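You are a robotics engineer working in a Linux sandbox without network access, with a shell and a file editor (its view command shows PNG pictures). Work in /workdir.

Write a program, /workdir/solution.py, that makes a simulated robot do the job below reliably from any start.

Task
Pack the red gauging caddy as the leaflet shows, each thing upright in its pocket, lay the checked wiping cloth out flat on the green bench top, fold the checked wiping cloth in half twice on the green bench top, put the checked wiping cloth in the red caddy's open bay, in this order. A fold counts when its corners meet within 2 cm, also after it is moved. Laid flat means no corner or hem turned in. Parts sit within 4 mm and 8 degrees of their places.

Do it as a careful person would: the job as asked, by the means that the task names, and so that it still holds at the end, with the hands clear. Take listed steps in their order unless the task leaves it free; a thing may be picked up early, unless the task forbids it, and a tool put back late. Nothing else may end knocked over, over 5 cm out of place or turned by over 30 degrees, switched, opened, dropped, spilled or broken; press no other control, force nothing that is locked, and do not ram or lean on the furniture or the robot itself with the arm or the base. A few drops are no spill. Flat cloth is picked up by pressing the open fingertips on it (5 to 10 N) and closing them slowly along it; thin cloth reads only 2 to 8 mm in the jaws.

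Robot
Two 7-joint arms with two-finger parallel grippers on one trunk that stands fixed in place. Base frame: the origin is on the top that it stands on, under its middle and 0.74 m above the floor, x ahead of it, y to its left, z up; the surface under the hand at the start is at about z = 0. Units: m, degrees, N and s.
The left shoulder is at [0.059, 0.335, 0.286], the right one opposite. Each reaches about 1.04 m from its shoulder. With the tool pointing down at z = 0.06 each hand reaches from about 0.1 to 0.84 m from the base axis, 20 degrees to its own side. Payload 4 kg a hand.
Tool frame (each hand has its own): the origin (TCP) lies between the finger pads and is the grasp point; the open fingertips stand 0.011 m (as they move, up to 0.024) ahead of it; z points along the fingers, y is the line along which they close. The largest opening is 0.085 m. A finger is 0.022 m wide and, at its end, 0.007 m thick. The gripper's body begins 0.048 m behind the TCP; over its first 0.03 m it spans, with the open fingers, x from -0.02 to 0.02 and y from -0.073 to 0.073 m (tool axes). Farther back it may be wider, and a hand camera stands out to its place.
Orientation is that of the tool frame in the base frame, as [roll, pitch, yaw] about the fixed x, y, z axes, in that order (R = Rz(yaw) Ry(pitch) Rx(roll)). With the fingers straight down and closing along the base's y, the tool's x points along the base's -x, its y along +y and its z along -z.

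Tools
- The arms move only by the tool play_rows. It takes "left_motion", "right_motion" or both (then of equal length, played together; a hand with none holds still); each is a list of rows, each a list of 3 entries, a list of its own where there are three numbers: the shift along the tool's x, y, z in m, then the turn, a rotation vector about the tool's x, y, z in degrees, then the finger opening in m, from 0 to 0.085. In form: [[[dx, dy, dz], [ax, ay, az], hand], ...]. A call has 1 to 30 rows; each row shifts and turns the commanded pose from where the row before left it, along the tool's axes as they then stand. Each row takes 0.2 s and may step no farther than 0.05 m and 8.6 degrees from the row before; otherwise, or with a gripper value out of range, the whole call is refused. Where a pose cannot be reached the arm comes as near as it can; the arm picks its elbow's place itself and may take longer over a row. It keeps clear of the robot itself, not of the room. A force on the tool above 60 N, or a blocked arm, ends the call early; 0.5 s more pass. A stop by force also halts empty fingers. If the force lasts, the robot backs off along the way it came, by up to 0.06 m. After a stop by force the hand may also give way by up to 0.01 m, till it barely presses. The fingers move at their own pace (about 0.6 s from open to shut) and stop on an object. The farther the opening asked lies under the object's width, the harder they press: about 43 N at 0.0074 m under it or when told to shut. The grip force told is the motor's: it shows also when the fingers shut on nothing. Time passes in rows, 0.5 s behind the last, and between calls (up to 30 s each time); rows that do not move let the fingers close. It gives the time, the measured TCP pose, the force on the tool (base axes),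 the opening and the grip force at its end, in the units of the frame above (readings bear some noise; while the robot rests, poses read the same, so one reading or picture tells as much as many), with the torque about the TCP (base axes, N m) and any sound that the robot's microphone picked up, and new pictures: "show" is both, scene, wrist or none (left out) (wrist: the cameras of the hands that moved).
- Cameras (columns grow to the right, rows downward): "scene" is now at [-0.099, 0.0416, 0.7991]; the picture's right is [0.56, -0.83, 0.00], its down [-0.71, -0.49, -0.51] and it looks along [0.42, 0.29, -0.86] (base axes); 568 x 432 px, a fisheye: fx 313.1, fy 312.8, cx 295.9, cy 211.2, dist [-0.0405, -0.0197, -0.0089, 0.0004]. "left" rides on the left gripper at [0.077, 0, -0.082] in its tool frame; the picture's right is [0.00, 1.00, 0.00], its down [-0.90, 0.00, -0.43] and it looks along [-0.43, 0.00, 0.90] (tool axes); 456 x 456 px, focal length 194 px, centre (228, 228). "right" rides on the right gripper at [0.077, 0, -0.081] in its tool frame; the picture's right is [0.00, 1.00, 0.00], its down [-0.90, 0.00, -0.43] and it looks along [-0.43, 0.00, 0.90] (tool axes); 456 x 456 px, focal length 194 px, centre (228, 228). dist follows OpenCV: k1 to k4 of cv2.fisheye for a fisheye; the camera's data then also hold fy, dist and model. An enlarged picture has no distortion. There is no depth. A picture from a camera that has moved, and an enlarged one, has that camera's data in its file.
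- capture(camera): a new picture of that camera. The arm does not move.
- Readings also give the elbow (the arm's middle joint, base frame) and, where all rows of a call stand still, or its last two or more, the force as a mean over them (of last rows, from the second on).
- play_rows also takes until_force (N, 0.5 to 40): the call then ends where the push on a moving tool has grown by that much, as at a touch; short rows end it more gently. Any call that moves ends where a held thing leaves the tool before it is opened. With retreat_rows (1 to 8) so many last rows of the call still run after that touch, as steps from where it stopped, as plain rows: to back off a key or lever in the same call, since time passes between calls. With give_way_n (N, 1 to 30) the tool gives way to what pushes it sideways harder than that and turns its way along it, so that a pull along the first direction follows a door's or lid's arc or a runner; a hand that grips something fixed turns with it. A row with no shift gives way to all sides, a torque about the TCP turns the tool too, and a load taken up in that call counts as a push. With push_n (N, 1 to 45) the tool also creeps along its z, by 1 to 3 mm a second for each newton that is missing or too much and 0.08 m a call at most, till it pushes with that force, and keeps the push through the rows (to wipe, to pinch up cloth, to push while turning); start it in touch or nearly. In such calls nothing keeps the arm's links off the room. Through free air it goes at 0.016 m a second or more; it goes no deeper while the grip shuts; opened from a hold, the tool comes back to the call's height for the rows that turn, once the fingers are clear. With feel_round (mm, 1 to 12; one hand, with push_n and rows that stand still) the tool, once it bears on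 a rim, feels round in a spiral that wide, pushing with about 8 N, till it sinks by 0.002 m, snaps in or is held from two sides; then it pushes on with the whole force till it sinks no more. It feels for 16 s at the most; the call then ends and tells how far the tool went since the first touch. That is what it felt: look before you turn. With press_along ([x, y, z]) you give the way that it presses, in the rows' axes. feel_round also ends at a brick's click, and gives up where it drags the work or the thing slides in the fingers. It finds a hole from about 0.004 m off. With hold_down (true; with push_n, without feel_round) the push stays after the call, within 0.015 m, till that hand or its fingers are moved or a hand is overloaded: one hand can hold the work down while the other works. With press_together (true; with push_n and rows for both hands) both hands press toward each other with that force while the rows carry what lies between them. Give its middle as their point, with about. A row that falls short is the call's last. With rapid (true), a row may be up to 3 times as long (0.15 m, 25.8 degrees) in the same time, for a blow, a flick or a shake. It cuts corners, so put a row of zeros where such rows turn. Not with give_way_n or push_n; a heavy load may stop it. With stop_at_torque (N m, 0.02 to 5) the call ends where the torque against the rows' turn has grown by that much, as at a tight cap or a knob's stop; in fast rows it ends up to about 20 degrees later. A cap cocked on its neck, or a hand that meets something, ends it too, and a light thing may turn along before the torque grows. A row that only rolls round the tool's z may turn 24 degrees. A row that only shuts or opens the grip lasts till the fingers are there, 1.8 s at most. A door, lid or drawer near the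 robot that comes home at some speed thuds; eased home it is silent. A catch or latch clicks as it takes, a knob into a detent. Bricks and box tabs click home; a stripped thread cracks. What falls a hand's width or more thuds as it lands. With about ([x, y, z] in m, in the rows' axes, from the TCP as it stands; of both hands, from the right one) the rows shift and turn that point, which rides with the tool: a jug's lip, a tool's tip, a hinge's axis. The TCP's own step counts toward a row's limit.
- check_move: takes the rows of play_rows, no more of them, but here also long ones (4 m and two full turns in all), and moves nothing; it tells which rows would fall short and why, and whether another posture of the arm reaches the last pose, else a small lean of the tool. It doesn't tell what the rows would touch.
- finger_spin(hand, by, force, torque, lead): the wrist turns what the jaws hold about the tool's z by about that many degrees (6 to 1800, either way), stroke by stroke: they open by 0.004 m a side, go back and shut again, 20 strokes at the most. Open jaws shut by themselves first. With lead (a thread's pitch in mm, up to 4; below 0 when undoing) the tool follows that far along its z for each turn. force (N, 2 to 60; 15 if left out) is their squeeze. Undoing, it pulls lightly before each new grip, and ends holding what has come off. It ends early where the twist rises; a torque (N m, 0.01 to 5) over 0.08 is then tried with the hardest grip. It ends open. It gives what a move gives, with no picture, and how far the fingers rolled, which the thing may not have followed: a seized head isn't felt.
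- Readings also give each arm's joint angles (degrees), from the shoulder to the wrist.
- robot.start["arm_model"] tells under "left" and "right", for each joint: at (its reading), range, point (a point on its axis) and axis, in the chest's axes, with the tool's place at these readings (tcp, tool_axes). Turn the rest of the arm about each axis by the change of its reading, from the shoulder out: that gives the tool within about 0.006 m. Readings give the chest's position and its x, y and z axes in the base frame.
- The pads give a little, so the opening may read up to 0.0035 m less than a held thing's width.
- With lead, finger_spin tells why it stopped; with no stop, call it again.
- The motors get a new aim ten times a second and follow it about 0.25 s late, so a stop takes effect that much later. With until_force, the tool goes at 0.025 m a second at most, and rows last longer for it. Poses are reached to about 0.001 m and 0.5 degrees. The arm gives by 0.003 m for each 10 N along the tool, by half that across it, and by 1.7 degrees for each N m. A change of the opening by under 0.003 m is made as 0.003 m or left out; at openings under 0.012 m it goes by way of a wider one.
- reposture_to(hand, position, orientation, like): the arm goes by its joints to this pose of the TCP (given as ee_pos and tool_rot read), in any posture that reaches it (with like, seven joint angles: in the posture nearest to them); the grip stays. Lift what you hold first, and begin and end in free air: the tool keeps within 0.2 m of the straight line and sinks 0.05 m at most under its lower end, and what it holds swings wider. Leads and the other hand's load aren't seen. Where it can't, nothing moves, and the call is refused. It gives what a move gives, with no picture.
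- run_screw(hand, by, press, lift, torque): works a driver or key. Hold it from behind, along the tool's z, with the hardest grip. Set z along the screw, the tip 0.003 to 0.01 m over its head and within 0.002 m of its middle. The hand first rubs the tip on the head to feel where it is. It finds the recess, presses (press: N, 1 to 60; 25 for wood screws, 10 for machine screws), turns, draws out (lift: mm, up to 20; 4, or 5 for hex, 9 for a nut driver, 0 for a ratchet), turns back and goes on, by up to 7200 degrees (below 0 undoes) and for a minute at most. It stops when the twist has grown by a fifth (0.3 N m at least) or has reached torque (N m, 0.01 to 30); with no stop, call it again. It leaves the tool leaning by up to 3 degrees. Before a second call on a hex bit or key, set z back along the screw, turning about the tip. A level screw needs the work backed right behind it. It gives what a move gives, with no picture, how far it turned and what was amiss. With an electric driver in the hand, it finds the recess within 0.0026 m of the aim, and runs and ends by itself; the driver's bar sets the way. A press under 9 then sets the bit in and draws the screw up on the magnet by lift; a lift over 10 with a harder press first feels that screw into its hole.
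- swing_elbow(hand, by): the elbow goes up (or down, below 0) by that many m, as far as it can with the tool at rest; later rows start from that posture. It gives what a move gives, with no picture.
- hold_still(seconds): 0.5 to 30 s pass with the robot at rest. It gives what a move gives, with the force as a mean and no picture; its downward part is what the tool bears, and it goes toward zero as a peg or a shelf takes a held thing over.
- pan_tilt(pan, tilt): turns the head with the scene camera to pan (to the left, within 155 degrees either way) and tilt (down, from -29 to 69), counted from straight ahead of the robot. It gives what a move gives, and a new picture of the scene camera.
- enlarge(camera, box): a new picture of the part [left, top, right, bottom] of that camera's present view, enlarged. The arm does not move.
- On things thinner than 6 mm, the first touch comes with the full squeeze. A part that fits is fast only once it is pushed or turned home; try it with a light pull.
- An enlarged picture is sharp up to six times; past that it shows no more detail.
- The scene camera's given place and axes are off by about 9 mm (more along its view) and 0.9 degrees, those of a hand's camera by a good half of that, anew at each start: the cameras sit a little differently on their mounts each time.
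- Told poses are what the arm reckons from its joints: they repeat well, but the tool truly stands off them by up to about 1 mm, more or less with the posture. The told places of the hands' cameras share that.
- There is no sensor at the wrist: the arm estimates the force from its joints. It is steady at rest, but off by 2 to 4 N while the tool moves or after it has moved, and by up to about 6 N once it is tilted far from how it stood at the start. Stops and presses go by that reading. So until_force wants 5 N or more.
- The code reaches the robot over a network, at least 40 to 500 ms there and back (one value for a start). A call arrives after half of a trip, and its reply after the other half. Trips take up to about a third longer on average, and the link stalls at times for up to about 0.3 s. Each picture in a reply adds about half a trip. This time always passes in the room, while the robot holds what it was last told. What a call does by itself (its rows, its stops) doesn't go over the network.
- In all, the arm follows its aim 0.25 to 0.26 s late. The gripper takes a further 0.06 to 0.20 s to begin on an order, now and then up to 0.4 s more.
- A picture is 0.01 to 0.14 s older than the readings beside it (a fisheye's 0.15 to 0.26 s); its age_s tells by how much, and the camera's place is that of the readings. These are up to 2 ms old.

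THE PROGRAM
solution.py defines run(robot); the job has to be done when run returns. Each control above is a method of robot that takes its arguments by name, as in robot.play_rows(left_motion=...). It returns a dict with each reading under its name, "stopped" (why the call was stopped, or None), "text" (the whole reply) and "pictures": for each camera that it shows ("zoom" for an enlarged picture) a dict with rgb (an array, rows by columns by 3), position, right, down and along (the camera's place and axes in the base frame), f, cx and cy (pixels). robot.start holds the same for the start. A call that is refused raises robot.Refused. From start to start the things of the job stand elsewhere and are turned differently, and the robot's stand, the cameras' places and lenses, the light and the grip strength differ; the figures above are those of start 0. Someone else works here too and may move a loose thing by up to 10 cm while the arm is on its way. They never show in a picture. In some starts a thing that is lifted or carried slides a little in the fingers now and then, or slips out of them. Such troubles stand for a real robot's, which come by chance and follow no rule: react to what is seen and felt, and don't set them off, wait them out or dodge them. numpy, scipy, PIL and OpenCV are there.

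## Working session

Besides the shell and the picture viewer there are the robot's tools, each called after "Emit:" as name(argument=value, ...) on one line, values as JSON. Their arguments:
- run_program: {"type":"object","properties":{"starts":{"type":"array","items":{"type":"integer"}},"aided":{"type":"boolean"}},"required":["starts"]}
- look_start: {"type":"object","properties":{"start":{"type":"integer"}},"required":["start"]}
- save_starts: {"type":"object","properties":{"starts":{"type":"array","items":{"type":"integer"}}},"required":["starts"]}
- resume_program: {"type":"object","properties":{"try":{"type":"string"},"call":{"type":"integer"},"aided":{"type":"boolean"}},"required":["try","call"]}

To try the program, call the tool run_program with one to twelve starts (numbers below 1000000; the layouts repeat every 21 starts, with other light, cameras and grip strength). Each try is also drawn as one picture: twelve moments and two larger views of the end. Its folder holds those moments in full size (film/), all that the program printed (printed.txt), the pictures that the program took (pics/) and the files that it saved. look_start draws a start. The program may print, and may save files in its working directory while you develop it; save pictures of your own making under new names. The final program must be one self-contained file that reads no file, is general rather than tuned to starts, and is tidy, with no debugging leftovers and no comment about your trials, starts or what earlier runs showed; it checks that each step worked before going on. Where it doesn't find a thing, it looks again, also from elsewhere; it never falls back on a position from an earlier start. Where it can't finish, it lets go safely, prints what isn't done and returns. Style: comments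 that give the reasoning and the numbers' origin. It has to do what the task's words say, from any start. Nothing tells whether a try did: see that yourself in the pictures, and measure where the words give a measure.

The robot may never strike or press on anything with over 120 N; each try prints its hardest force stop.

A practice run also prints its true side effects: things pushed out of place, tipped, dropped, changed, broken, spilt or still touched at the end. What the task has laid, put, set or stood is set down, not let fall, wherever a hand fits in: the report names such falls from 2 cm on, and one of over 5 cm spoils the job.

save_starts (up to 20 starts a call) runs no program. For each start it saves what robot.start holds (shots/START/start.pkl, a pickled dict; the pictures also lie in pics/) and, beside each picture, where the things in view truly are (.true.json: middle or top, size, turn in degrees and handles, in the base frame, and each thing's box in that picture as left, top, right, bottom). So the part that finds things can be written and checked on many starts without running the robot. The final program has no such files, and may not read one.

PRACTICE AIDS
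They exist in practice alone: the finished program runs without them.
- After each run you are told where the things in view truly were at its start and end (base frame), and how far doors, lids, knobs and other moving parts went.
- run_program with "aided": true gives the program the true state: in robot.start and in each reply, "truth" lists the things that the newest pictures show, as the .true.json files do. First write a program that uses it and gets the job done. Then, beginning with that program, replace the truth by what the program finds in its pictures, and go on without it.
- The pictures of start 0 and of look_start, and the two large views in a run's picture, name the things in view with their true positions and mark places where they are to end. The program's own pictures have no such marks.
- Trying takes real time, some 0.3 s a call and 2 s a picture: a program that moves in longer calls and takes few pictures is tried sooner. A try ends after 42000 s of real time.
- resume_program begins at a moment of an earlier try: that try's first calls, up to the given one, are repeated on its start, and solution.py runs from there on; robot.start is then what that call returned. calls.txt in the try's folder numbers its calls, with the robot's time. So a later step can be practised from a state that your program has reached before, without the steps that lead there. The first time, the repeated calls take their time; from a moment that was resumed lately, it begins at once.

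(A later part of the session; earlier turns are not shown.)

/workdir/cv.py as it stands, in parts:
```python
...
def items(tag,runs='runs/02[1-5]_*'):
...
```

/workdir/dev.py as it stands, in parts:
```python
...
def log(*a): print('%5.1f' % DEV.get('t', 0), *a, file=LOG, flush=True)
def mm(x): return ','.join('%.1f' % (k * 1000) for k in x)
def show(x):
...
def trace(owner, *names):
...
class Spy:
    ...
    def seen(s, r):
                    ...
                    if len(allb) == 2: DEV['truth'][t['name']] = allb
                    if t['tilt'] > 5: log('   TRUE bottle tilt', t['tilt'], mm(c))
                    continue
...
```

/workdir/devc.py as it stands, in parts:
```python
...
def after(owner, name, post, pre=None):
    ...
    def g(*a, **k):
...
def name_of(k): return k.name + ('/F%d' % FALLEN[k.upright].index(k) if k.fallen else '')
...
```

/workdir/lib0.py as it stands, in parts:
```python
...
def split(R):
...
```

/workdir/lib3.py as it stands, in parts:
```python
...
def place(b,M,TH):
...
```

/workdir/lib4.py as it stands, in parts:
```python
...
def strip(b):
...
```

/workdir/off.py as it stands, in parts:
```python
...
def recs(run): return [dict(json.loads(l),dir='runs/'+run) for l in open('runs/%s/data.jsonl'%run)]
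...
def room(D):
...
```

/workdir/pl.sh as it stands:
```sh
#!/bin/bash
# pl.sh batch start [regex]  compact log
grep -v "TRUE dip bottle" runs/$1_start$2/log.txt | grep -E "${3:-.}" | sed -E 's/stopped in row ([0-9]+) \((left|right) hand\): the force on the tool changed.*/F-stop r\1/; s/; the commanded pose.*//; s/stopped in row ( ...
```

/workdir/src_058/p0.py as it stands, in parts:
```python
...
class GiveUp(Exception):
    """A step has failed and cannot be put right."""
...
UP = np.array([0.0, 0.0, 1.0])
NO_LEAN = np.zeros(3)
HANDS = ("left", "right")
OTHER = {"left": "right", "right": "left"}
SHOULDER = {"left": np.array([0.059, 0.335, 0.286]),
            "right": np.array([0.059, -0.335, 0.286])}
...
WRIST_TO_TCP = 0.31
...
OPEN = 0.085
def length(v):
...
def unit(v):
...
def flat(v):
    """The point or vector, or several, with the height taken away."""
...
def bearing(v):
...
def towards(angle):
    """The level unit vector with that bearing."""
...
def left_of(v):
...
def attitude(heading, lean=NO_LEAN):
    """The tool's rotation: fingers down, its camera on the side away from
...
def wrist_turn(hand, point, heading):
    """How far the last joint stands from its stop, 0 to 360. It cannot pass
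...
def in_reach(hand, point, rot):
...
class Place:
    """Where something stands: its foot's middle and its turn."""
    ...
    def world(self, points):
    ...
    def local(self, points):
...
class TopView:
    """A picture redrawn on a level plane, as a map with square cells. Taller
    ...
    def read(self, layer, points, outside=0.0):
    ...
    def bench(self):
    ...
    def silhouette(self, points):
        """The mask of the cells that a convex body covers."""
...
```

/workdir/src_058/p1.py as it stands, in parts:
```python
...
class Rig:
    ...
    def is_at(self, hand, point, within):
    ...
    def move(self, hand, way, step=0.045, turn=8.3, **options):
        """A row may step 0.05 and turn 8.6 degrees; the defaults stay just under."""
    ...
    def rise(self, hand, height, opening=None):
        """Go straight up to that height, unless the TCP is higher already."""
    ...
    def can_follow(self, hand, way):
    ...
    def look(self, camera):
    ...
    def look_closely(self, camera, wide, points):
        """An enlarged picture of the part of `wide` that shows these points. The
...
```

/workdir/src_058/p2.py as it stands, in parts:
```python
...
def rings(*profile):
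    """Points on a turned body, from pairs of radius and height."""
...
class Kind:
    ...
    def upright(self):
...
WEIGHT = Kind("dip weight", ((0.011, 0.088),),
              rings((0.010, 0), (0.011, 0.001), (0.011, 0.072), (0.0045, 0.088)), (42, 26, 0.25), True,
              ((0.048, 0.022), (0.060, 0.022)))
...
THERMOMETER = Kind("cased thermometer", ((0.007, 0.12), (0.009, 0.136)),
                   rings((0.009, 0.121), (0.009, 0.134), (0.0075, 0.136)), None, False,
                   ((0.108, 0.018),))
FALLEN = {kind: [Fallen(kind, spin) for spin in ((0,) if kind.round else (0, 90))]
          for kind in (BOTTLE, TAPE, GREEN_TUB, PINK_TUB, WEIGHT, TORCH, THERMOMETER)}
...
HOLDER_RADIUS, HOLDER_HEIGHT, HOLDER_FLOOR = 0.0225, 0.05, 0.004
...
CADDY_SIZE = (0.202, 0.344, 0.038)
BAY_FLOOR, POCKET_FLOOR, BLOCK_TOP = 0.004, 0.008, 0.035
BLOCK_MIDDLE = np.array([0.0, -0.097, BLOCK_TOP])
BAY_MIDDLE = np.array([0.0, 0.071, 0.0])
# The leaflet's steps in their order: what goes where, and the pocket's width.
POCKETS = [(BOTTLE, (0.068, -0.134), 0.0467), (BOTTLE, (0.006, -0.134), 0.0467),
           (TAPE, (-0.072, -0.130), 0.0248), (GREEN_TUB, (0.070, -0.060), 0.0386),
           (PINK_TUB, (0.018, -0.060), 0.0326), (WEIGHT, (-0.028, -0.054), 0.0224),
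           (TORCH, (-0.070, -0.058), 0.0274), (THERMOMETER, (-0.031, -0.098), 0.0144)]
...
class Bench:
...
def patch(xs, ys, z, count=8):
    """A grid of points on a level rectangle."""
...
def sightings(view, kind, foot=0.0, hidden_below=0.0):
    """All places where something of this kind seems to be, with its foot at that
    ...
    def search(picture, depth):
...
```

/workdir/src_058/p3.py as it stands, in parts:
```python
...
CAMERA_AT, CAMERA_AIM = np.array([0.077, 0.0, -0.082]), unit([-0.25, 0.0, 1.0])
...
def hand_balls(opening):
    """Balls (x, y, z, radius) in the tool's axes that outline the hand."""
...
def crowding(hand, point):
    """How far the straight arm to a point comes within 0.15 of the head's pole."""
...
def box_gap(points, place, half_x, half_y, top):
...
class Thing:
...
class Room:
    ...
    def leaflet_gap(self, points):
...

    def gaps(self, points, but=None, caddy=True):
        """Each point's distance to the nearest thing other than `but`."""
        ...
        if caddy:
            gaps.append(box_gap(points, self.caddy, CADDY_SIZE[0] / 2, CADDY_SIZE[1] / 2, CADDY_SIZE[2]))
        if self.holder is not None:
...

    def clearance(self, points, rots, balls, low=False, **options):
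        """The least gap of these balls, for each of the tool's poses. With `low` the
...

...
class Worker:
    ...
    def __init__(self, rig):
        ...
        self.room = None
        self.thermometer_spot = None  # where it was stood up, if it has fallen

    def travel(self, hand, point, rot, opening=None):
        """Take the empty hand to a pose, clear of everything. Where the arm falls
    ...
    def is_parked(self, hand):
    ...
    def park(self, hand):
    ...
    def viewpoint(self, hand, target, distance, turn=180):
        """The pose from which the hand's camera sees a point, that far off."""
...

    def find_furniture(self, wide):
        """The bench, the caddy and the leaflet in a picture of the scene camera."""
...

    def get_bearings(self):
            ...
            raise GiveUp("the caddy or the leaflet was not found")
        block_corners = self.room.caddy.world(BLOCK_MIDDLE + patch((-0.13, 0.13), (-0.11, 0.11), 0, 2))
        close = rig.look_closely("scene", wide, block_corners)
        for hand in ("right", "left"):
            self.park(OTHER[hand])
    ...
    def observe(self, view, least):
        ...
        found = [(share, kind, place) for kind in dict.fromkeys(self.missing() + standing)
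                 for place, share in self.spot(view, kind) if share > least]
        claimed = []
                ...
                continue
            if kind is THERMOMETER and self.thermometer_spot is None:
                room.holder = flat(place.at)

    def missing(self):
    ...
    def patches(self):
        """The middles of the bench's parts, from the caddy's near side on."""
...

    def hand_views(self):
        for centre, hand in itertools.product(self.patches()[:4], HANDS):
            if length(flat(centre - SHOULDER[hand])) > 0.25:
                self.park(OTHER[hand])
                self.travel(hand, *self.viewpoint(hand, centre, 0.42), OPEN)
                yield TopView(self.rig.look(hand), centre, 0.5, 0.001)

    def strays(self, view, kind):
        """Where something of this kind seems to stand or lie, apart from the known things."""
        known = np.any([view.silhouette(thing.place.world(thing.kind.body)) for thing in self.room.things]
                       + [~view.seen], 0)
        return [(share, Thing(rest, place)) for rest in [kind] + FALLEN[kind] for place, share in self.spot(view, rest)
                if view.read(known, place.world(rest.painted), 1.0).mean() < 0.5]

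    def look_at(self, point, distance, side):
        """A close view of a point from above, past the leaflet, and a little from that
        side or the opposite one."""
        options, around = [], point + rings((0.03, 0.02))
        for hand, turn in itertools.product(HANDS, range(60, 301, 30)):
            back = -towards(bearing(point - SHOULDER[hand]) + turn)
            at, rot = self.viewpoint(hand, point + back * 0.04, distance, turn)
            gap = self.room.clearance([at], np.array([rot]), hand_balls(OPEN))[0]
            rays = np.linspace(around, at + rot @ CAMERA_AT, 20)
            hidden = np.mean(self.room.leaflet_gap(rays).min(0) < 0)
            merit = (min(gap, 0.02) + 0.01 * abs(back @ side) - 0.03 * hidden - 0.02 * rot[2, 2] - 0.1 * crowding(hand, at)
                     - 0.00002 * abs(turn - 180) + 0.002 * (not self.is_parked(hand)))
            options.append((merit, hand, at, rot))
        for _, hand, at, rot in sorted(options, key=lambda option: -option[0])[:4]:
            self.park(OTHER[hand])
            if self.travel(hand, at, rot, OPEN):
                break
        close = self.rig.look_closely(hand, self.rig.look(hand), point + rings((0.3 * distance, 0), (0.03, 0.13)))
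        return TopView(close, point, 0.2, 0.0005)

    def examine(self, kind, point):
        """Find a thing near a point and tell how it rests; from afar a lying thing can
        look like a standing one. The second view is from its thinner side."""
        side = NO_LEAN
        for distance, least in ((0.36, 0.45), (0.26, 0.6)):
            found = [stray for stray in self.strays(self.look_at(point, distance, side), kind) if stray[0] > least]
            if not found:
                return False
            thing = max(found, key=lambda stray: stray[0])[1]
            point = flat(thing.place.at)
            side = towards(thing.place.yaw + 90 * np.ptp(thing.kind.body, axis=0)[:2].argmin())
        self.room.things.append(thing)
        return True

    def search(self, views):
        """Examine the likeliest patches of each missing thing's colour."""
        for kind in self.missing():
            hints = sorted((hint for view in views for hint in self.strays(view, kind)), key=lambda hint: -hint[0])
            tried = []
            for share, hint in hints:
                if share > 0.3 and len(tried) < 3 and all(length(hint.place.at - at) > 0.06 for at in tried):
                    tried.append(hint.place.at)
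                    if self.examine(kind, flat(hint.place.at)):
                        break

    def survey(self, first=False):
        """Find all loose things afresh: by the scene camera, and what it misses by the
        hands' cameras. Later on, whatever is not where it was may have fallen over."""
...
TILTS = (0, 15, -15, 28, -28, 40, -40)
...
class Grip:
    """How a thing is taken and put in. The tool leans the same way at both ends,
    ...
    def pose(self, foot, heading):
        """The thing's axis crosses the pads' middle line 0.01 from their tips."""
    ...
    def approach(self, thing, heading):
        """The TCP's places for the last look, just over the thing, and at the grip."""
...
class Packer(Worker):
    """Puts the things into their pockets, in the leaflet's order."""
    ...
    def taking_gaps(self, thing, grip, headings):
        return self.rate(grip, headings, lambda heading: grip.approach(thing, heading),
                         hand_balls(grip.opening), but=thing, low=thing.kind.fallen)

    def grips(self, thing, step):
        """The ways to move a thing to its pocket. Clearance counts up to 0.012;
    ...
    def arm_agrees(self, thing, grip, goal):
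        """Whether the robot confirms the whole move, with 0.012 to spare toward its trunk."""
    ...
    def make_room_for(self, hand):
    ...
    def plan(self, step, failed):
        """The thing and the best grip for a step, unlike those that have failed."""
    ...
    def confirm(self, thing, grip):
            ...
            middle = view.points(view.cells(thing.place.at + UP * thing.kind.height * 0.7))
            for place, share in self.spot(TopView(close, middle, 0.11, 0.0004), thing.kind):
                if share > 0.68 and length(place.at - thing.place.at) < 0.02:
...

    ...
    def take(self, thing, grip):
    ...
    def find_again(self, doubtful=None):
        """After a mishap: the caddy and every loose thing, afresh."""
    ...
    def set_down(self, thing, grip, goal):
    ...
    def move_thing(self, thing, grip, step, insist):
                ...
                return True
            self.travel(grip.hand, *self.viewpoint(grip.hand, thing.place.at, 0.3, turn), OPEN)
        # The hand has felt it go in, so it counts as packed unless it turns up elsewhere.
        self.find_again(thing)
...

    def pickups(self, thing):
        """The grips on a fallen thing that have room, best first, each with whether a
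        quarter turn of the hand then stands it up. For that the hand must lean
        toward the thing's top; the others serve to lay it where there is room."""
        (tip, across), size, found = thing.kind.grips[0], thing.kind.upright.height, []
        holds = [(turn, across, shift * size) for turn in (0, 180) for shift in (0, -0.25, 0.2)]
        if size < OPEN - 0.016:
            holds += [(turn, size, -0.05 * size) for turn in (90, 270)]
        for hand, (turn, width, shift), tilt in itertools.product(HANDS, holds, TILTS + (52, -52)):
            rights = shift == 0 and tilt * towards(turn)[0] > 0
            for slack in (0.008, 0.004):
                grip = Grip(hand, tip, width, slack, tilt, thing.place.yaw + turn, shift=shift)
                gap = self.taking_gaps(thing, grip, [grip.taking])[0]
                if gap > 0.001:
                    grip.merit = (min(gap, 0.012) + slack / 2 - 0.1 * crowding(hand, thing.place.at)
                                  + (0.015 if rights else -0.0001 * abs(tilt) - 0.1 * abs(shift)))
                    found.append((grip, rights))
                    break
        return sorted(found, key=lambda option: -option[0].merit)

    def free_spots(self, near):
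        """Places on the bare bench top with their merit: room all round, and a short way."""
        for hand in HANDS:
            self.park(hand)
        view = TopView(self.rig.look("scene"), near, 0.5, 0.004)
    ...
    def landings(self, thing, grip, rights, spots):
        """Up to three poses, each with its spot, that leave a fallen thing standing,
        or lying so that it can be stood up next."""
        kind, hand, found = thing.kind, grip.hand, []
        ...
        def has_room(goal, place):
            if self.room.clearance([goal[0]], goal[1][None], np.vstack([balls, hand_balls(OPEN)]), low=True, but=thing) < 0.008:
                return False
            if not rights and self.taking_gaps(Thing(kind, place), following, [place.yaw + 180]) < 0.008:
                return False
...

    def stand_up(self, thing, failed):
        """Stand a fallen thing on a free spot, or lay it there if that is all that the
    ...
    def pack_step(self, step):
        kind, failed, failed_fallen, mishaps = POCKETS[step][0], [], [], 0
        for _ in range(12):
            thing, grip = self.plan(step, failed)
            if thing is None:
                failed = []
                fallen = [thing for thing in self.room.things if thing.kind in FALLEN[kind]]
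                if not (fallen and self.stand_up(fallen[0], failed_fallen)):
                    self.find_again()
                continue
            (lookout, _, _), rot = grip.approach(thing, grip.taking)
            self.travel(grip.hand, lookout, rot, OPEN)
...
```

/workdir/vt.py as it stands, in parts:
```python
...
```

```bash
cd /workdir && cat > t42.py <<'E'
# offline: pickups for a fallen thing in the last state of a run before PACKFAIL
from off import *
import re
KN={k.name:k for k in FALLEN}
def state(run,t_end):
    D=recs(run); R=room(D); T={}
    for d in D:
        if d['t'] and d['t']<=t_end:
            names=set(t['name'] for t in d['truth'] or [])
            for n in names:
                ts=[t for t in d['truth'] if t['name']==n]
                if len(ts)>=len(T.get(n,[])): T[n]=ts
    R.holder=np.array([.117,-.018,0])
    for n,ts in T.items():
        if n in KN:
            for t in ts:
                k=KN[n]; c=np.array(t['centre'])
                if t['tilt']<10: R.things.append(Thing(k,Place(flat(c)+UP*max(0,t['foot_top_z'][0]),t['yaw']),t['foot_top_z'][0]>.006))
                else:
                    f=FALLEN[k][0]; yaw=t['yaw']+90; R.things.append(Thing(f,Place(flat(c)+towards(yaw)*.05*k.height+UP*(.035 if t['foot_top_z'][0]>.02 else 0),yaw)))
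    w=Packer(None); w.room=R; return w,D
if __name__=='__main__':
  for run,t in (('058_start174',239),('058_start168',1100)):
    w,D=state(run,t)
    for th in w.room.things: print(th.kind.name,th.kind.fallen,th.packed,th.place.at*1000,th.place.yaw)
    for th in w.room.things:
        if th.kind.fallen:
            print('pick',[(g.hand,g.width,g.tilt,round(g.taking),round(g.shift,3),r) for g,r in w.pickups(th)][:8])
            for turn in (90,270):
                for hand in HANDS:
                    print(hand,turn,[round(1000*w.taking_gaps(th,Grip(hand,th.kind.grips[0][0],th.kind.upright.height,.004,tilt,shift=-.05*th.kind.upright.height),[th.place.yaw+turn])[0],1) for tilt in TILTS+(52,-52)])
E
python t42.py; ./pl.sh 058 168 'PACKFAIL|examine dip weight.*True'; ./pl.sh 058 175 'TRUE safety'; ./pl.sh 058 165 'TRUE dip weight|DROPPED';  ./pl.sh 058 169 'TRUE dip weight|DROPPED'
```

```text
water paste tub False True [361. 382.   8.] 168.0
dip tape False True [310. 232.   8.] 45.0
dip weight False False [271. 162.   0.] 34.0
dip bottle False True [367. 284.   8.] 114.0
dip bottle False True [412. 328.   8.] -145.0
cased thermometer False False [117. -18.   4.] -135.0
safety torch False False [100. 141.   0.] 146.0
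fuel paste tub True False [285.1 189.2   0. ] 131.0
pick []
left 90 [np.float64(-4.9), np.float64(-20.3), np.float64(-22.5), np.float64(-22.9), np.float64(-32.2), np.float64(-11.0), np.float64(-31.4), np.float64(-15.4), np.float64(-47.1)]
right 90 [np.float64(-4.9), np.float64(-20.3), np.float64(-22.5), np.float64(-22.9), np.float64(-1000.0), np.float64(-11.0), np.float64(-1000.0), np.float64(-15.4), np.float64(-1000.0)]
left 270 [np.float64(-4.9), np.float64(-1.5), np.float64(-20.3), np.float64(-13.9), np.float64(-22.9), np.float64(-23.7), np.float64(-11.0), np.float64(-38.1), np.float64(-29.8)]
right 270 [np.float64(-1000.0), np.float64(-1000.0), np.float64(-1000.0), np.float64(-1000.0), np.float64(-1000.0), np.float64(-1000.0), np.float64(-1000.0), np.float64(-1000.0), np.float64(-1000.0)]
water paste tub False True [361. 382.   8.] 162.0
dip tape False True [309. 232.   8.] -136.0
dip weight True False [189.2 283.    0. ] 114.0
dip bottle False True [411. 328.   8.] -93.0
dip bottle False True [367. 285.   8.] -71.0
cased thermometer False False [117. -18.   4.] -135.0
safety torch False False [194.  35.   0.] 150.0
fuel paste tub False True [325. 345.   8.] -26.0
pick []
left 90 [np.float64(-1000.0), np.float64(-1000.0), np.float64(-1000.0), np.float64(-1000.0), np.float64(-14.7), np.float64(-1000.0), np.float64(-35.8), np.float64(-1000.0), np.float64(-56.0)]
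right 90 [np.float64(-10.5), np.float64(-9.4), np.float64(-1000.0), np.float64(-24.2), np.float64(-1000.0), np.float64(-13.8), np.float64(-1000.0), np.float64(-9.6), np.float64(-1000.0)]
left 270 [np.float64(-1000.0), np.float64(-1000.0), np.float64(-1000.0), np.float64(-11.9), np.float64(-1000.0), np.float64(-1000.0), np.float64(-1000.0), np.float64(-1000.0), np.float64(-1000.0)]
right 270 [np.float64(-10.5), np.float64(-1000.0), np.float64(-9.4), np.float64(-1000.0), np.float64(-24.2), np.float64(-1000.0), np.float64(-13.8), np.float64(-1000.0), np.float64(-18.0)]
692.1 examine dip weight 189.9,283.6,0.0 True dip weight/F0 (190.4,283.3,0.0 y113.4) err 1.1,0.3,0.0 tilt 90 yaw 24.0
912.0 examine dip weight 188.5,284.1,0.0 True dip weight/F0 (190.4,283.1,0.0 y113.3) err 1.1,0.1,0.0 tilt 90 yaw 24.0
1034.7 PACKFAIL the fallen dip weight cannot be reached
1034.3 TRUE safety torch 89.0,192.0,48.0 > 90.0,199.0,49.0 tilt 7 yaw 79.0 foot -0.001
1040.2 TRUE safety torch 90.0,199.0,49.0 > 85.0,224.0,15.0 tilt 88 yaw 21.0 foot -0.005
562.8 TRUE dip weight 57.0,54.0,156.0 > -43.0,147.0,12.0 tilt 90 yaw 113.0 foot 0.001
563.8 TRUE dip weight -43.0,147.0,12.0 > -111.0,322.0,-1.0 tilt 110 yaw 118.0 foot -0.028
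565.2 TRUE dip weight -111.0,322.0,-1.0 > -169.0,388.0,-729.0 tilt 90 yaw 76.0 foot -0.744
565.2 DROPPED dip weight 3 73.5,90.3,197.7
 89.5 DROPPED dip bottle 3 359.0,180.1,176.1
378.6 TRUE dip weight 225.0,148.0,154.0 > 219.0,114.0,12.0 tilt 89 yaw 157.0 foot -0.004
382.2 DROPPED dip weight 4 275.8,229.3,187.6
430.0 TRUE dip weight 219.0,114.0,12.0 > 218.0,116.0,121.0 tilt 90 yaw 157.0 foot 0.105
435.7 TRUE dip weight 218.0,116.0,121.0 > 262.0,-5.0,11.0 tilt 90 yaw 40.0 foot 0.0
482.4 TRUE dip weight 262.0,-5.0,11.0 > 263.0,-5.0,122.0 tilt 90 yaw 40.0 foot 0.109
486.0 TRUE dip weight 263.0,-5.0,122.0 > 283.0,-145.0,121.0 tilt 90 yaw 60.0 foot 0.109
491.7 TRUE dip weight 283.0,-145.0,121.0 > 284.0,-144.0,11.0 tilt 90 yaw 60.0 foot -0.001
541.9 TRUE dip weight 284.0,-144.0,11.0 > 284.0,-145.0,120.0 tilt 90 yaw 59.0 foot 0.108
542.9 TRUE dip weight 284.0,-145.0,120.0 > 284.0,-145.0,145.0 tilt 90 yaw 59.0 foot 0.132
554.2 TRUE dip weight 258.0,-241.0,153.0 > 259.0,-242.0,44.0 tilt 0 yaw 169.0 foot 0.0
611.7 TRUE dip weight 259.0,-242.0,155.0 > 70.0,119.0,11.0 tilt 90 yaw -164.0 foot -0.004
613.4 TRUE dip weight 70.0,119.0,11.0 > -559.0,-147.0,-705.0 tilt 123 yaw -137.0 foot -0.741
615.9 TRUE dip weight -559.0,-147.0,-705.0 > -626.0,-517.0,-729.0 tilt 90 yaw 73.0 foot -0.744
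621.8 TRUE dip weight -626.0,-517.0,-729.0 > -649.0,-590.0,-729.0 tilt 90 yaw 73.0 foot -0.743
```

```bash
cd /workdir && diff -r src src_058 && echo same; grep -n "end = lying" src/p6.py; ls runs | tail -3; ls /tmp/bash_jobs.*/ | wc -l
```

```text
same
201:        end = lying - spine * 0.003 - inward * (SIDE - length(start - lying) + 0.001)
058_start174
058_start175
058_start176
1
```

```bash
cd /workdir && awk '$1>985 && $1<1045' runs/058_start175/log.txt | cut -c1-220; grep -n "fingers_at" -A6 src/p5.py | head -30; python - <<'E'
import re
L=open('/workdir/runs/058_start175/calls.txt').read().split('\n')
for l in L:
    m=re.search(r'(\d+\.\d+)',l)
    if m and 1015<float(m.group(1))<1042: print(l[:160])
E
```

```text
1010.8 survey [(' torch', '-2.2,-5.0'), ('ometer', '-0.9,-0.1')] missing ['dip weight'] (488.6,115.0,0.0 y50.0)
1010.8 plan 5 [] -> [None None]
1028.0    strays #455 
1028.0 examine dip weight 571.3,43.9,0.0 False
1034.3    TRUE leaflet 440.0,92.0,133.0 > 252.0,195.0,132.0 tilt 72 yaw -151.0 foot -0.002
1034.3    TRUE safety torch 89.0,192.0,48.0 > 90.0,199.0,49.0 tilt 7 yaw 79.0 foot -0.001
1034.3    TRUE leaflet 252.0,195.0,132.0 > 285.0,183.0,94.0 tilt 91 yaw -166.0 foot -0.006
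1040.2    TRUE safety torch 90.0,199.0,49.0 > 85.0,224.0,15.0 tilt 88 yaw 21.0 foot -0.005
5:def fingers_at(point, rot, opening=0.0):
6-    """The TCP that puts the fingertips at a point, their lower edge at its height.
7-    They are 0.022 wide."""
8-    return point - rot[:, 2] * fingertip(opening) + UP * 0.011 * abs(rot[2, 0])
9-
10-
11-def heading_across(point, line, wish=180):
--
54:        if not self.travel(hand, fingers_at(flat(point) + UP * 0.05, rot, opening), rot, opening):
55-            raise GiveUp("the cloth is out of the %s hand's reach" % hand)
56:        self.rig.move(hand, [(fingers_at(flat(point) + UP * 0.009, rot, opening), rot, None)])
57:        self.rig.move(hand, [(fingers_at(flat(point) - UP * 0.006, rot, opening), rot, None)], until_force=5.0)
58-
59-    def pinch(self, hand, point, rot, opening):
60-        """Press the fingertips on the cloth and shut them slowly; gives what they read."""
61-        self.land(hand, point, rot, opening)
62-        self.rig.jaws(hand, [opening, *np.arange(opening, 0.011, -0.009), 0], push_n=6,
63-                      press_along=(rot.T @ -UP).tolist())
--
122:            way.append((fingers_at(point + (goal - point) * gone + UP * height, rot), rot, None))
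123-        rig.move("left", way, step=0.02)
124-        self.unpinch("left")
125-        self.smooth(goal + home_short * 0.04, -home_short, 0.07)
126-
127-    def brush_out(self, flap, attempt):
128-        """Brush a small flap open with the shut fingers, which pass just over the flat
--
135:        begin, end = (fingers_at(point + UP * height, rot) for point in (start, flap.tip + outward * (flap.reach + 0.012)))
136-        self.travel("left", begin + UP * 0.04, rot, 0.0)
137-        self.rig.move("left", [(begin, rot, None)])
442 1016.4 s play_rows
443 1016.7 s capture
444 1017.5 s capture
445 1018.0 s enlarge
446 1018.7 s enlarge
447 1019.4 s enlarge
448 1020.1 s enlarge
449 1020.9 s enlarge
450 1021.6 s enlarge
451 1022.3 s enlarge
452 1023.0 s enlarge
453 1028.0 s play_rows
454 1028.3 s capture
455 1028.8 s enlarge
456 1034.3 s play_rows
457 1034.7 s capture
458 1040.2 s play_rows
```

```bash
cd /workdir && cat > /tmp/ed.py <<'E'
import re
p='/workdir/src/p3.py'; s=open(p).read()
def rep(a,b,n=1):
    global s
    assert s.count(a)==n,(s.count(a),a)
    s=s.replace(a,b)
def method(name,new):
    global s
    m=re.search(r'    def %s\(.*?(?=\n    def |\n\n\n|\Z)'%name,s,re.S); assert m,name
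    tail='\n' if m.group(0).endswith('\n') else ''
    s=s[:m.start()]+new.strip('\n')+tail+s[m.end():]

rep('''    def gaps(self, points, but=None, caddy=True):''','''    def caddy_gap(self, points):
        bay = Place(self.caddy.world(BAY_MIDDLE), self.caddy.yaw)
        return np.maximum(box_gap(points, self.caddy, CADDY_SIZE[0] / 2, CADDY_SIZE[1] / 2, CADDY_SIZE[2]),
                          -box_gap(points, bay, BAY_HALF, BAY_HALF, 1.0))

    def floor(self, point):
        """The height of what a thing rests on at that point."""
        if self.holder is not None and length(flat(point) - self.holder) < HOLDER_RADIUS:
            return HOLDER_FLOOR
        x, y, _ = self.caddy.local(point)
        if abs(x) > CADDY_SIZE[0] / 2 or abs(y) > CADDY_SIZE[1] / 2:
            return 0.0
        return BAY_FLOOR if y > BAY_MIDDLE[1] - BAY_HALF else BLOCK_TOP

    def gaps(self, points, but=None, caddy=True):''')
rep('''            gaps.append(box_gap(points, self.caddy, CADDY_SIZE[0] / 2, CADDY_SIZE[1] / 2, CADDY_SIZE[2]))''','''            gaps.append(self.caddy_gap(points))''')
method('clearance','''
    def clearance(self, points, rots, balls, floor=-1.0, **options):
        """The least gap of these balls, for each of the tool's poses. The fingertips
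        and the load are meant to be down at the height `floor`, so that does not count."""
        middles = np.asarray(points)[:, None] + balls[:, :3] @ np.swapaxes(rots, 1, 2)
        middles[..., 2] = np.maximum(middles[..., 2], floor + 0.012)
        return (self.gaps(middles, **options) - balls[:, 3]).min(1)
''')
rep('''        self.thermometer_spot = None  # where it was stood up, if it has fallen
''','''        self.last_seen = {}  # where each kind of thing was last found
''')
rep('''    def find_furniture(self, wide):''','''    def is_safe(self, hand, point, rot):
        """Whether the open hand can be at a pose, with the arm clear of the leaflet."""
        arm = np.linspace(SHOULDER[hand], point - rot[:, 2] * WRIST_TO_TCP, 20)
        return (in_reach(hand, point, rot) and self.room.leaflet_gap(arm).min() > 0.05
                and self.room.clearance([point], rot[None], hand_balls(OPEN))[0] > 0.02)

    def go_to_look(self, hand, point, rot):
        if not self.is_safe(hand, point, rot):
            return False
        self.park(OTHER[hand])
        return self.travel(hand, point, rot, OPEN)

    def find_furniture(self, wide):''')
method('spot','''
    def spot(self, view, kind, foot):
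        """Where things of this kind seem to rest at about that height, and how well each
        fits. What shows in line with the leaflet is one of the pictures printed on it."""
        room = self.room
        for place, share in sightings(view, kind, foot):
            floor = room.floor(place.at)
            if kind is THERMOMETER and foot == HOLDER_FLOOR:
                # Other things are white too; only this one rises from a black holder.
                holder = place.world(rings((0.017, 0.02), (0.017, HOLDER_HEIGHT - HOLDER_FLOOR)))
                share *= ((view.read(view.light, holder) < -0.5).mean() > 0.6
                          and view.read(view.bench(), place.world(rings((0.04, 0.02)))).mean() > 0.15)
            sight = np.linspace(view.eye, place.world(kind.painted).mean(0), 80)
            if abs(floor - foot) < 0.01 and room.leaflet_gap(sight).min() > -0.005:
                place.at[2] = max(floor, foot)
                yield place, share
''')
rep('''                 for place, share in self.spot(view, kind) if share > least]''','''                 for place, share in self.spot(view, kind, HOLDER_FLOOR * (kind is THERMOMETER)) if share > least]''')
rep('''            if kind is THERMOMETER and self.thermometer_spot is None:
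''','''            self.last_seen[kind] = place.at
            if kind is THERMOMETER:
''')
method('hand_views','''
    def hand_views(self):
        for centre, hand in itertools.product(self.patches()[:4], HANDS):
            if length(flat(centre - SHOULDER[hand])) > 0.25 and any(
                    self.go_to_look(hand, *self.viewpoint(hand, centre, distance)) for distance in (0.42, 0.5)):
                yield TopView(self.rig.look(hand), centre, 0.5, 0.001)
''')
method('strays','''
    def strays(self, view, kind):
        """Where something of this kind seems to stand or lie, on the bench or on the caddy,
        apart from the known things."""
        known = np.any([view.silhouette(thing.place.world(thing.kind.body)) for thing in self.room.things]
                       + [~view.seen], 0)
        feet = (0.0, BLOCK_TOP) if view.read(view.seen, self.room.caddy.world(BLOCK_CORNERS)).any() else (0.0,)
        return [(share, Thing(rest, place)) for rest, foot in itertools.product([kind] + FALLEN[kind], feet)
                for place, share in self.spot(view, rest, foot)
                if view.read(known, place.world(rest.painted), 1.0).mean() < 0.5]
''')
method('look_at','''
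    def look_at(self, point, distance, side):
        """A close view of a point from above, past the leaflet, and a little from that
        side or the opposite one. None where no hand can get there safely."""
        options, around = [], point + rings((0.03, 0.02))
        for hand, turn, farther in itertools.product(HANDS, range(60, 301, 30), (0, 0.06, 0.12)):
            back = -towards(bearing(point - SHOULDER[hand]) + turn)
            at, rot = self.viewpoint(hand, point + back * 0.04, distance + farther, turn)
            if self.is_safe(hand, at, rot):
                hidden = np.mean(self.room.leaflet_gap(np.linspace(around, at + rot @ CAMERA_AT, 20)).min(0) < 0)
                merit = (0.01 * abs(back @ side) - 0.03 * hidden - 0.02 * rot[2, 2] - 0.1 * crowding(hand, at)
                         - 0.1 * farther - 0.00002 * abs(turn - 180) + 0.002 * (not self.is_parked(hand)))
                options.append((merit, hand, at, rot))
        for _, hand, at, rot in sorted(options, key=lambda option: -option[0])[:4]:
            if self.go_to_look(hand, at, rot):
                shown = point + rings((0.3 * distance, 0), (0.03, 0.13))
                return TopView(self.rig.look_closely(hand, self.rig.look(hand), shown), point, 0.2, 0.0005)
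        return None
''')
method('examine','''
    def examine(self, kind, point):
        """Find a thing near a point and tell how it rests; from afar a lying thing can
        look like a standing one. The second view is from its thinner side."""
        side = NO_LEAN
        for distance, least in ((0.36, 0.45), (0.26, 0.6)):
            view = self.look_at(point, distance, side)
            found = [stray for stray in self.strays(view, kind) if stray[0] > least] if view else []
            if not found:
                return False
            thing = max(found, key=lambda stray: stray[0])[1]
            point = thing.place.at
            side = towards(thing.place.yaw + 90 * np.ptp(thing.kind.body, axis=0)[:2].argmin())
        self.room.things.append(thing)
        self.last_seen[kind] = point
        return True
''')
method('search','''
    def search(self, views):
        """Examine the patches of each missing thing's colour that fit it best, and lie
        nearest to where it was."""
        for kind in self.missing():
            was, tried = self.last_seen.get(kind, self.patches()[0]), []
            hints = [(share, hint.place.at) for view in views for share, hint in self.strays(view, kind) if share > 0.3]
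            for _, point in sorted(hints, key=lambda hint: 0.6 * length(hint[1] - was) - hint[0]):
                if len(tried) < 4 and all(length(point - other) > 0.06 for other in tried):
                    tried.append(point)
                    if self.examine(kind, point):
                        break
''')
rep('''hand_balls(grip.opening), but=thing, low=thing.kind.fallen)''','''hand_balls(grip.opening), but=thing, floor=thing.place.at[2])''')
rep('''self.spot(TopView(close, middle, 0.11, 0.0004), thing.kind):''','''self.spot(TopView(close, middle, 0.11, 0.0004), thing.kind, thing.place.at[2]):''')
rep('''            self.travel(grip.hand, *self.viewpoint(grip.hand, thing.place.at, 0.3, turn), OPEN)
''','''            self.go_to_look(grip.hand, *self.viewpoint(grip.hand, thing.place.at, 0.3, turn))
''')
rep('''        block_corners = self.room.caddy.world(BLOCK_MIDDLE + patch((-0.13, 0.13), (-0.11, 0.11), 0, 2))
        close = rig.look_closely("scene", wide, block_corners)
''','''        around = self.room.caddy.world(BLOCK_MIDDLE + patch((-0.13, 0.13), (-0.11, 0.11), 0, 2))
        close = rig.look_closely("scene", wide, around)
''')
method('pickups','''
    def pickups(self, thing):
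        """The grips on a thing that have room, best first, each with whether a quarter turn
        of the hand then stands it up. For that the hand must lean toward a fallen thing's
        top; the others serve to take it, as it rests, to where there is room."""
        kind, found = thing.kind, []
        (tip, across), size = kind.grips[0], kind.upright.height
        if kind.fallen:
            holds = [(turn, across, shift * size) for turn in (0, 180) for shift in (0, -0.25, 0.2, -0.42)]
            holds += [(turn, size, -0.05 * size) for turn in (90, 270) if size < OPEN - 0.016]
        else:
            holds = [(turn, across, 0) for turn in (range(0, 360, 30) if kind.round else (90, 270))]
        for hand, (turn, width, shift), tilt in itertools.product(HANDS, holds, TILTS + (7, -7, 52, -52)):
            rights = kind.fallen and shift == 0 and tilt * towards(turn)[0] > 10
            for slack in (0.008, 0.004):
                grip = Grip(hand, tip, width, slack, tilt, thing.place.yaw + turn, shift=shift)
                gap = self.taking_gaps(thing, grip, [grip.taking])[0]
                if gap > 0.001:
                    grip.merit = (min(gap, 0.012) + slack / 2 - 0.1 * crowding(hand, thing.place.at)
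                                  + (0.015 if rights else -0.0001 * abs(tilt) - 0.1 * abs(shift)))
                    found.append((grip, rights))
                    break
        return sorted(found, key=lambda option: -option[0].merit)
''')
rep('''        """Up to three poses, each with its spot, that leave a fallen thing standing,
        or lying so that it can be stood up next."""''','''        """Up to three poses, each with its spot, that leave a thing standing, or lying
        so that it can be stood up next."""''')
rep('''            if self.room.clearance([goal[0]], goal[1][None], np.vstack([balls, hand_balls(OPEN)]), low=True, but=thing) < 0.008:
                return False
            if not rights and self.taking_gaps(''','''            if self.room.clearance([goal[0]], goal[1][None], np.vstack([balls, hand_balls(OPEN)]), 0.0, but=thing) < 0.008:
                return False
            if kind.fallen and not rights and self.taking_gaps(''')
method('stand_up','''
    def relocate(self, thing, grip, goal, spot):
        """Take a thing to a free spot. False where it was not found there afterwards."""
        (lookout, _, _), rot = grip.approach(thing, grip.taking)
        taken = self.travel(grip.hand, lookout, rot, OPEN) and self.take(thing, grip)
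        if taken:
            self.set_down(thing, grip, goal)
        self.park(grip.hand)
        self.room.things.remove(thing)
        return taken and self.examine(thing.kind.upright, spot)

    def nudge(self, thing):
        """Push a fallen thing 0.05 by one end with the shut fingers, lengthwise and a
        little aside: beside a wall that end then swings out. False if there is no room."""
        rig, room, place, options = self.rig, self.room, thing.place, []
        for end, aside in itertools.product((1, -1), (35, -35, 0)):
            along, (rear, front) = towards(place.yaw) * end, np.percentile(thing.kind.body[:, 0] * end, (0, 100))
            # A finger is wider than the thinnest things, so it keeps 0.007 to the free side.
            start = place.at + along * (rear - 0.018) + left_of(along) * 0.007 * np.sign(aside) + UP * 0.004
            push = towards(bearing(along) + aside) * 0.06
            ahead = room.gaps(place.at + np.outer(front + np.array([0.02, 0.04]), along) + UP * 0.012, but=thing).min()
            gain = room.gaps(start + push + UP * 0.03, but=thing)
            for hand, turn, tilt in itertools.product(HANDS, (90, 270), (0, 7, -7, 15, -15, 28, -28)):
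                rot = attitude(place.yaw + turn, towards(place.yaw + turn) * tilt)
                way = [(fingers_at(tip, rot), rot, 0.0)
                       for tip in (start + UP * 0.13, start + UP * 0.03, start, start + push / 2, start + push)]
                gap = room.clearance([at for at, _, _ in way], np.array([rot] * len(way)), hand_balls(0),
                                     place.at[2], but=thing).min()
                if gap > 0.001 and 30 < wrist_turn(hand, start, place.yaw + turn) < 330 and all(
                        in_reach(hand, at, rot) for at, _, _ in way):
                    options.append((min(gap, 0.006) + min(ahead, 0.005) + 0.5 * gain - 0.0001 * abs(tilt)
                                    - 0.1 * crowding(hand, start), hand, way))
        for _, hand, way in sorted(options, key=lambda option: -option[0])[:4]:
            self.make_room_for(hand)
            if self.travel(hand, *way[0]) and rig.can_follow(hand, way):
                rig.move(hand, way[1:2])
                rig.move(hand, way[2:3], step=0.02, until_force=6.0)
                if rig.is_at(hand, way[2][0], 0.004):
                    rig.move(hand, way[3:], step=0.02, until_force=8.0)
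                point = rig.pose(hand)[0]
                rig.move(hand, [(point + unit(way[2][0] - way[4][0]) * 0.005, None, None)])
                rig.rise(hand, way[0][0][2])
                return True
        return False

    def make_way(self, thing, failed):
        """Stand a fallen thing up on a free spot, or take a hemmed-in one there as it is.
        Where the fingers cannot get round it, its neighbours go first, or it is nudged."""
        spots, body = self.free_spots(thing.place.at), thing.place.world(thing.kind.body)
        near = [other for other in self.room.things if not other.packed and other.gap(body).min() < 0.03
                and (other is thing or other.place.at[2] != HOLDER_FLOOR)]
        for other in sorted(near, key=lambda other: length(other.place.at - thing.place.at)):
            for grip, rights in self.pickups(other)[:30]:
                for goal, spot in () if any(map(grip.resembles, failed)) else self.landings(other, grip, rights, spots):
                    if self.arm_agrees(other, grip, goal):
                        if not self.relocate(other, grip, goal, spot):
                            failed.append(grip)
                            self.find_again()
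                        return
        if not (thing.kind.fallen and self.nudge(thing)):
            raise GiveUp("the %s cannot be reached" % thing.kind.name)
        self.find_again(thing)
''')
rep('''        kind, failed, failed_fallen, mishaps = POCKETS[step][0], [], [], 0
        for _ in range(12):
            thing, grip = self.plan(step, failed)
            if thing is None:
                failed = []
                fallen = [thing for thing in self.room.things if thing.kind in FALLEN[kind]]
                if not (fallen and self.stand_up(fallen[0], failed_fallen)):
                    self.find_again()
                continue
''','''        kind, failed, failed_pickups, mishaps, searches = POCKETS[step][0], [], [], 0, 0
        for _ in range(18):
            thing, grip = self.plan(step, failed)
            if thing is None:
                # A standing thing that offers no grip is first looked at afresh.
                failed, awkward = [], [thing for thing in self.room.things if thing.kind.upright is kind
                                       and not thing.packed and (thing.kind.fallen or searches)]
                searches = 0 if awkward else searches + 1
                if awkward:
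                    self.make_way(awkward[0], failed_pickups)
                elif searches < 3:
                    self.find_again()
                else:
                    raise GiveUp("the %s was not found" % kind.name)
                continue
            searches = 0
''')
open(p,'w').write(s)
p='/workdir/src/p2.py'; s=open(p).read()
rep('''BAY_MIDDLE = np.array([0.0, 0.071, 0.0])
''','''BLOCK_CORNERS = BLOCK_MIDDLE + [[x, y, 0] for x in (-0.097, 0.097) for y in (-0.071, 0.071)]
BAY_MIDDLE, BAY_HALF = np.array([0.0, 0.071, 0.0]), 0.097
''')
open(p,'w').write(s)
E
python /tmp/ed.py && python mk2.py && grep -n "thermometer_spot\|low=\|stand_up" src/*.py dev*.py; diff <(sed -n '/def look_at/,/def survey/p' src/p3.py) /dev/null | head -5
```

```text
src/p2.py:224:def sightings(view, kind, foot=0.0, hidden_below=0.0):
src/p5.py:87:        gaps = self.room.clearance([point + outward * opening / 2 + UP * 0.02] * 2, rots, hand_balls(opening), low=True)
src/p5.py:116:                                   hand_balls(0.04), low=True)
devc.py:98:trace(Packer, 'stand_up')
1,47d0
<     def look_at(self, point, distance, side):
<         """A close view of a point from above, past the leaflet, and a little from that
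<         side or the opposite one. None where no hand can get there safely."""
<         options, around = [], point + rings((0.03, 0.02))
```

```bash
cd /workdir && python - <<'E'
p='src/p3.py'; s=open(p).read()
a=s.index('        feet = (0.0, BLOCK_TOP) if'); b=s.index('\n',a)+1; s=s[:a]+s[b:]
s=s.replace('itertools.product([kind] + FALLEN[kind], feet)','itertools.product([kind] + FALLEN[kind], (0.0, BLOCK_TOP))'); open(p,'w').write(s)
p='src/p2.py'; s=open(p).read(); a=s.index('BLOCK_CORNERS ='); b=s.index('\n',a)+1; open(p,'w').write(s[:a]+s[b:])
p='src/p5.py'; s=open(p).read(); open(p,'w').write(s.replace('low=True','floor=0.0'))
p='devc.py'; s=open(p).read(); s=s.replace("trace(Packer, 'stand_up')","trace(Packer, 'relocate', 'nudge'); after(Packer, 'make_way', lambda *a: None, lambda s, t, f: log('make_way', name_of(t.kind), show(t.place)))")
s=s.replace("if t['tilt'] > 5: log('   TRUE bottle tilt', t['tilt'], mm(c))","if t['tilt'] > 5 and DEV.get('bt') != mm(c): DEV['bt'] = mm(c); log('   TRUE bottle tilt', t['tilt'], mm(c))"); open(p,'w').write(s)
p='dev.py'; s=open(p).read(); s=s.replace("if t['tilt'] > 5: log('   TRUE bottle tilt', t['tilt'], mm(c))","if t['tilt'] > 5 and DEV.get('bt') != mm(c): DEV['bt'] = mm(c); log('   TRUE bottle tilt', t['tilt'], mm(c))"); open(p,'w').write(s)
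E
cat > t43.py <<'E'
# offline: hints in the scene views of the first search after a loss
from t42 import *
for run,kind,t0,t1,was in (('058_start167',THERMOMETER,370,384,(.117,-.018)),('058_start168',WEIGHT,130,150,(.15,.25)),('058_start175',WEIGHT,426,443,(.193,.207)),('058_start169',WEIGHT,612,640,(.259,-.242))):
    w,D=state(run,t1); true=[t for t in w.room.things if t.kind.upright is kind]
    print(run,'true',[(t.kind.fallen,t.place.at*1000) for t in true]); w.room.things=[t for t in w.room.things if t.kind.upright is not kind]
    Z=[d for d in D if d['t'] and t0<d['t']<t1+15 and 'sceneZ' in d['file']][:8]; hints=[]; t=time.time()
    for d,c in zip(Z,w.patches()):
        v=TopView(pic(d),c,.32,.001); hints+=[(s,h) for s,h in w.strays(v,kind) if s>.3]
    was=np.array([*was,0])
    for s,h in sorted(hints,key=lambda x:.6*length(x[1].place.at-was)-x[0])[:6]: print('   %.2f'%s,h.kind.fallen,h.place.at*1000)
    print('  ',len(Z),len(hints),'%.1fs'%(time.time()-t))
E
python t43.py
```

```text
058_start167 true [(False, array([222.,  48.,   0.]))]
   0.94 False [224.2  48.8   0. ]
   0.93 False [223.8  48.9   0. ]
   0.72 False [320.7 527.4   0. ]
   0.56 False [  5.  301.5   0. ]
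   0.60 True [ 43.4 400.5   0. ]
   0.60 False [ 56.7 423.7   0. ]
   8 37 5.9s
058_start168 true [(False, array([174., 233.,   0.]))]
   0.46 True [165.4 255.8   0. ]
   0.32 True [138.2 258.5   0. ]
   8 2 1.8s
058_start175 true [(True, array([307.1, 304.7,  35. ]))]
   0.90 True [307.6 304.   35. ]
   0.88 True [308.  304.2  35. ]
   0.69 False [276.4 285.7  35. ]
   0.60 True [297.9 297.4  35. ]
   0.58 False [283.4 288.1  35. ]
   0.58 False [285.6 289.   35. ]
   8 14 2.1s
058_start169 true [(True, array([-653.2, -588.7,    0. ]))]
   0.48 True [318.1 230.8  35. ]
   0.47 True [318.3 230.6  35. ]
   0.47 True [309.2 238.6  35. ]
   8 3 1.9s
```

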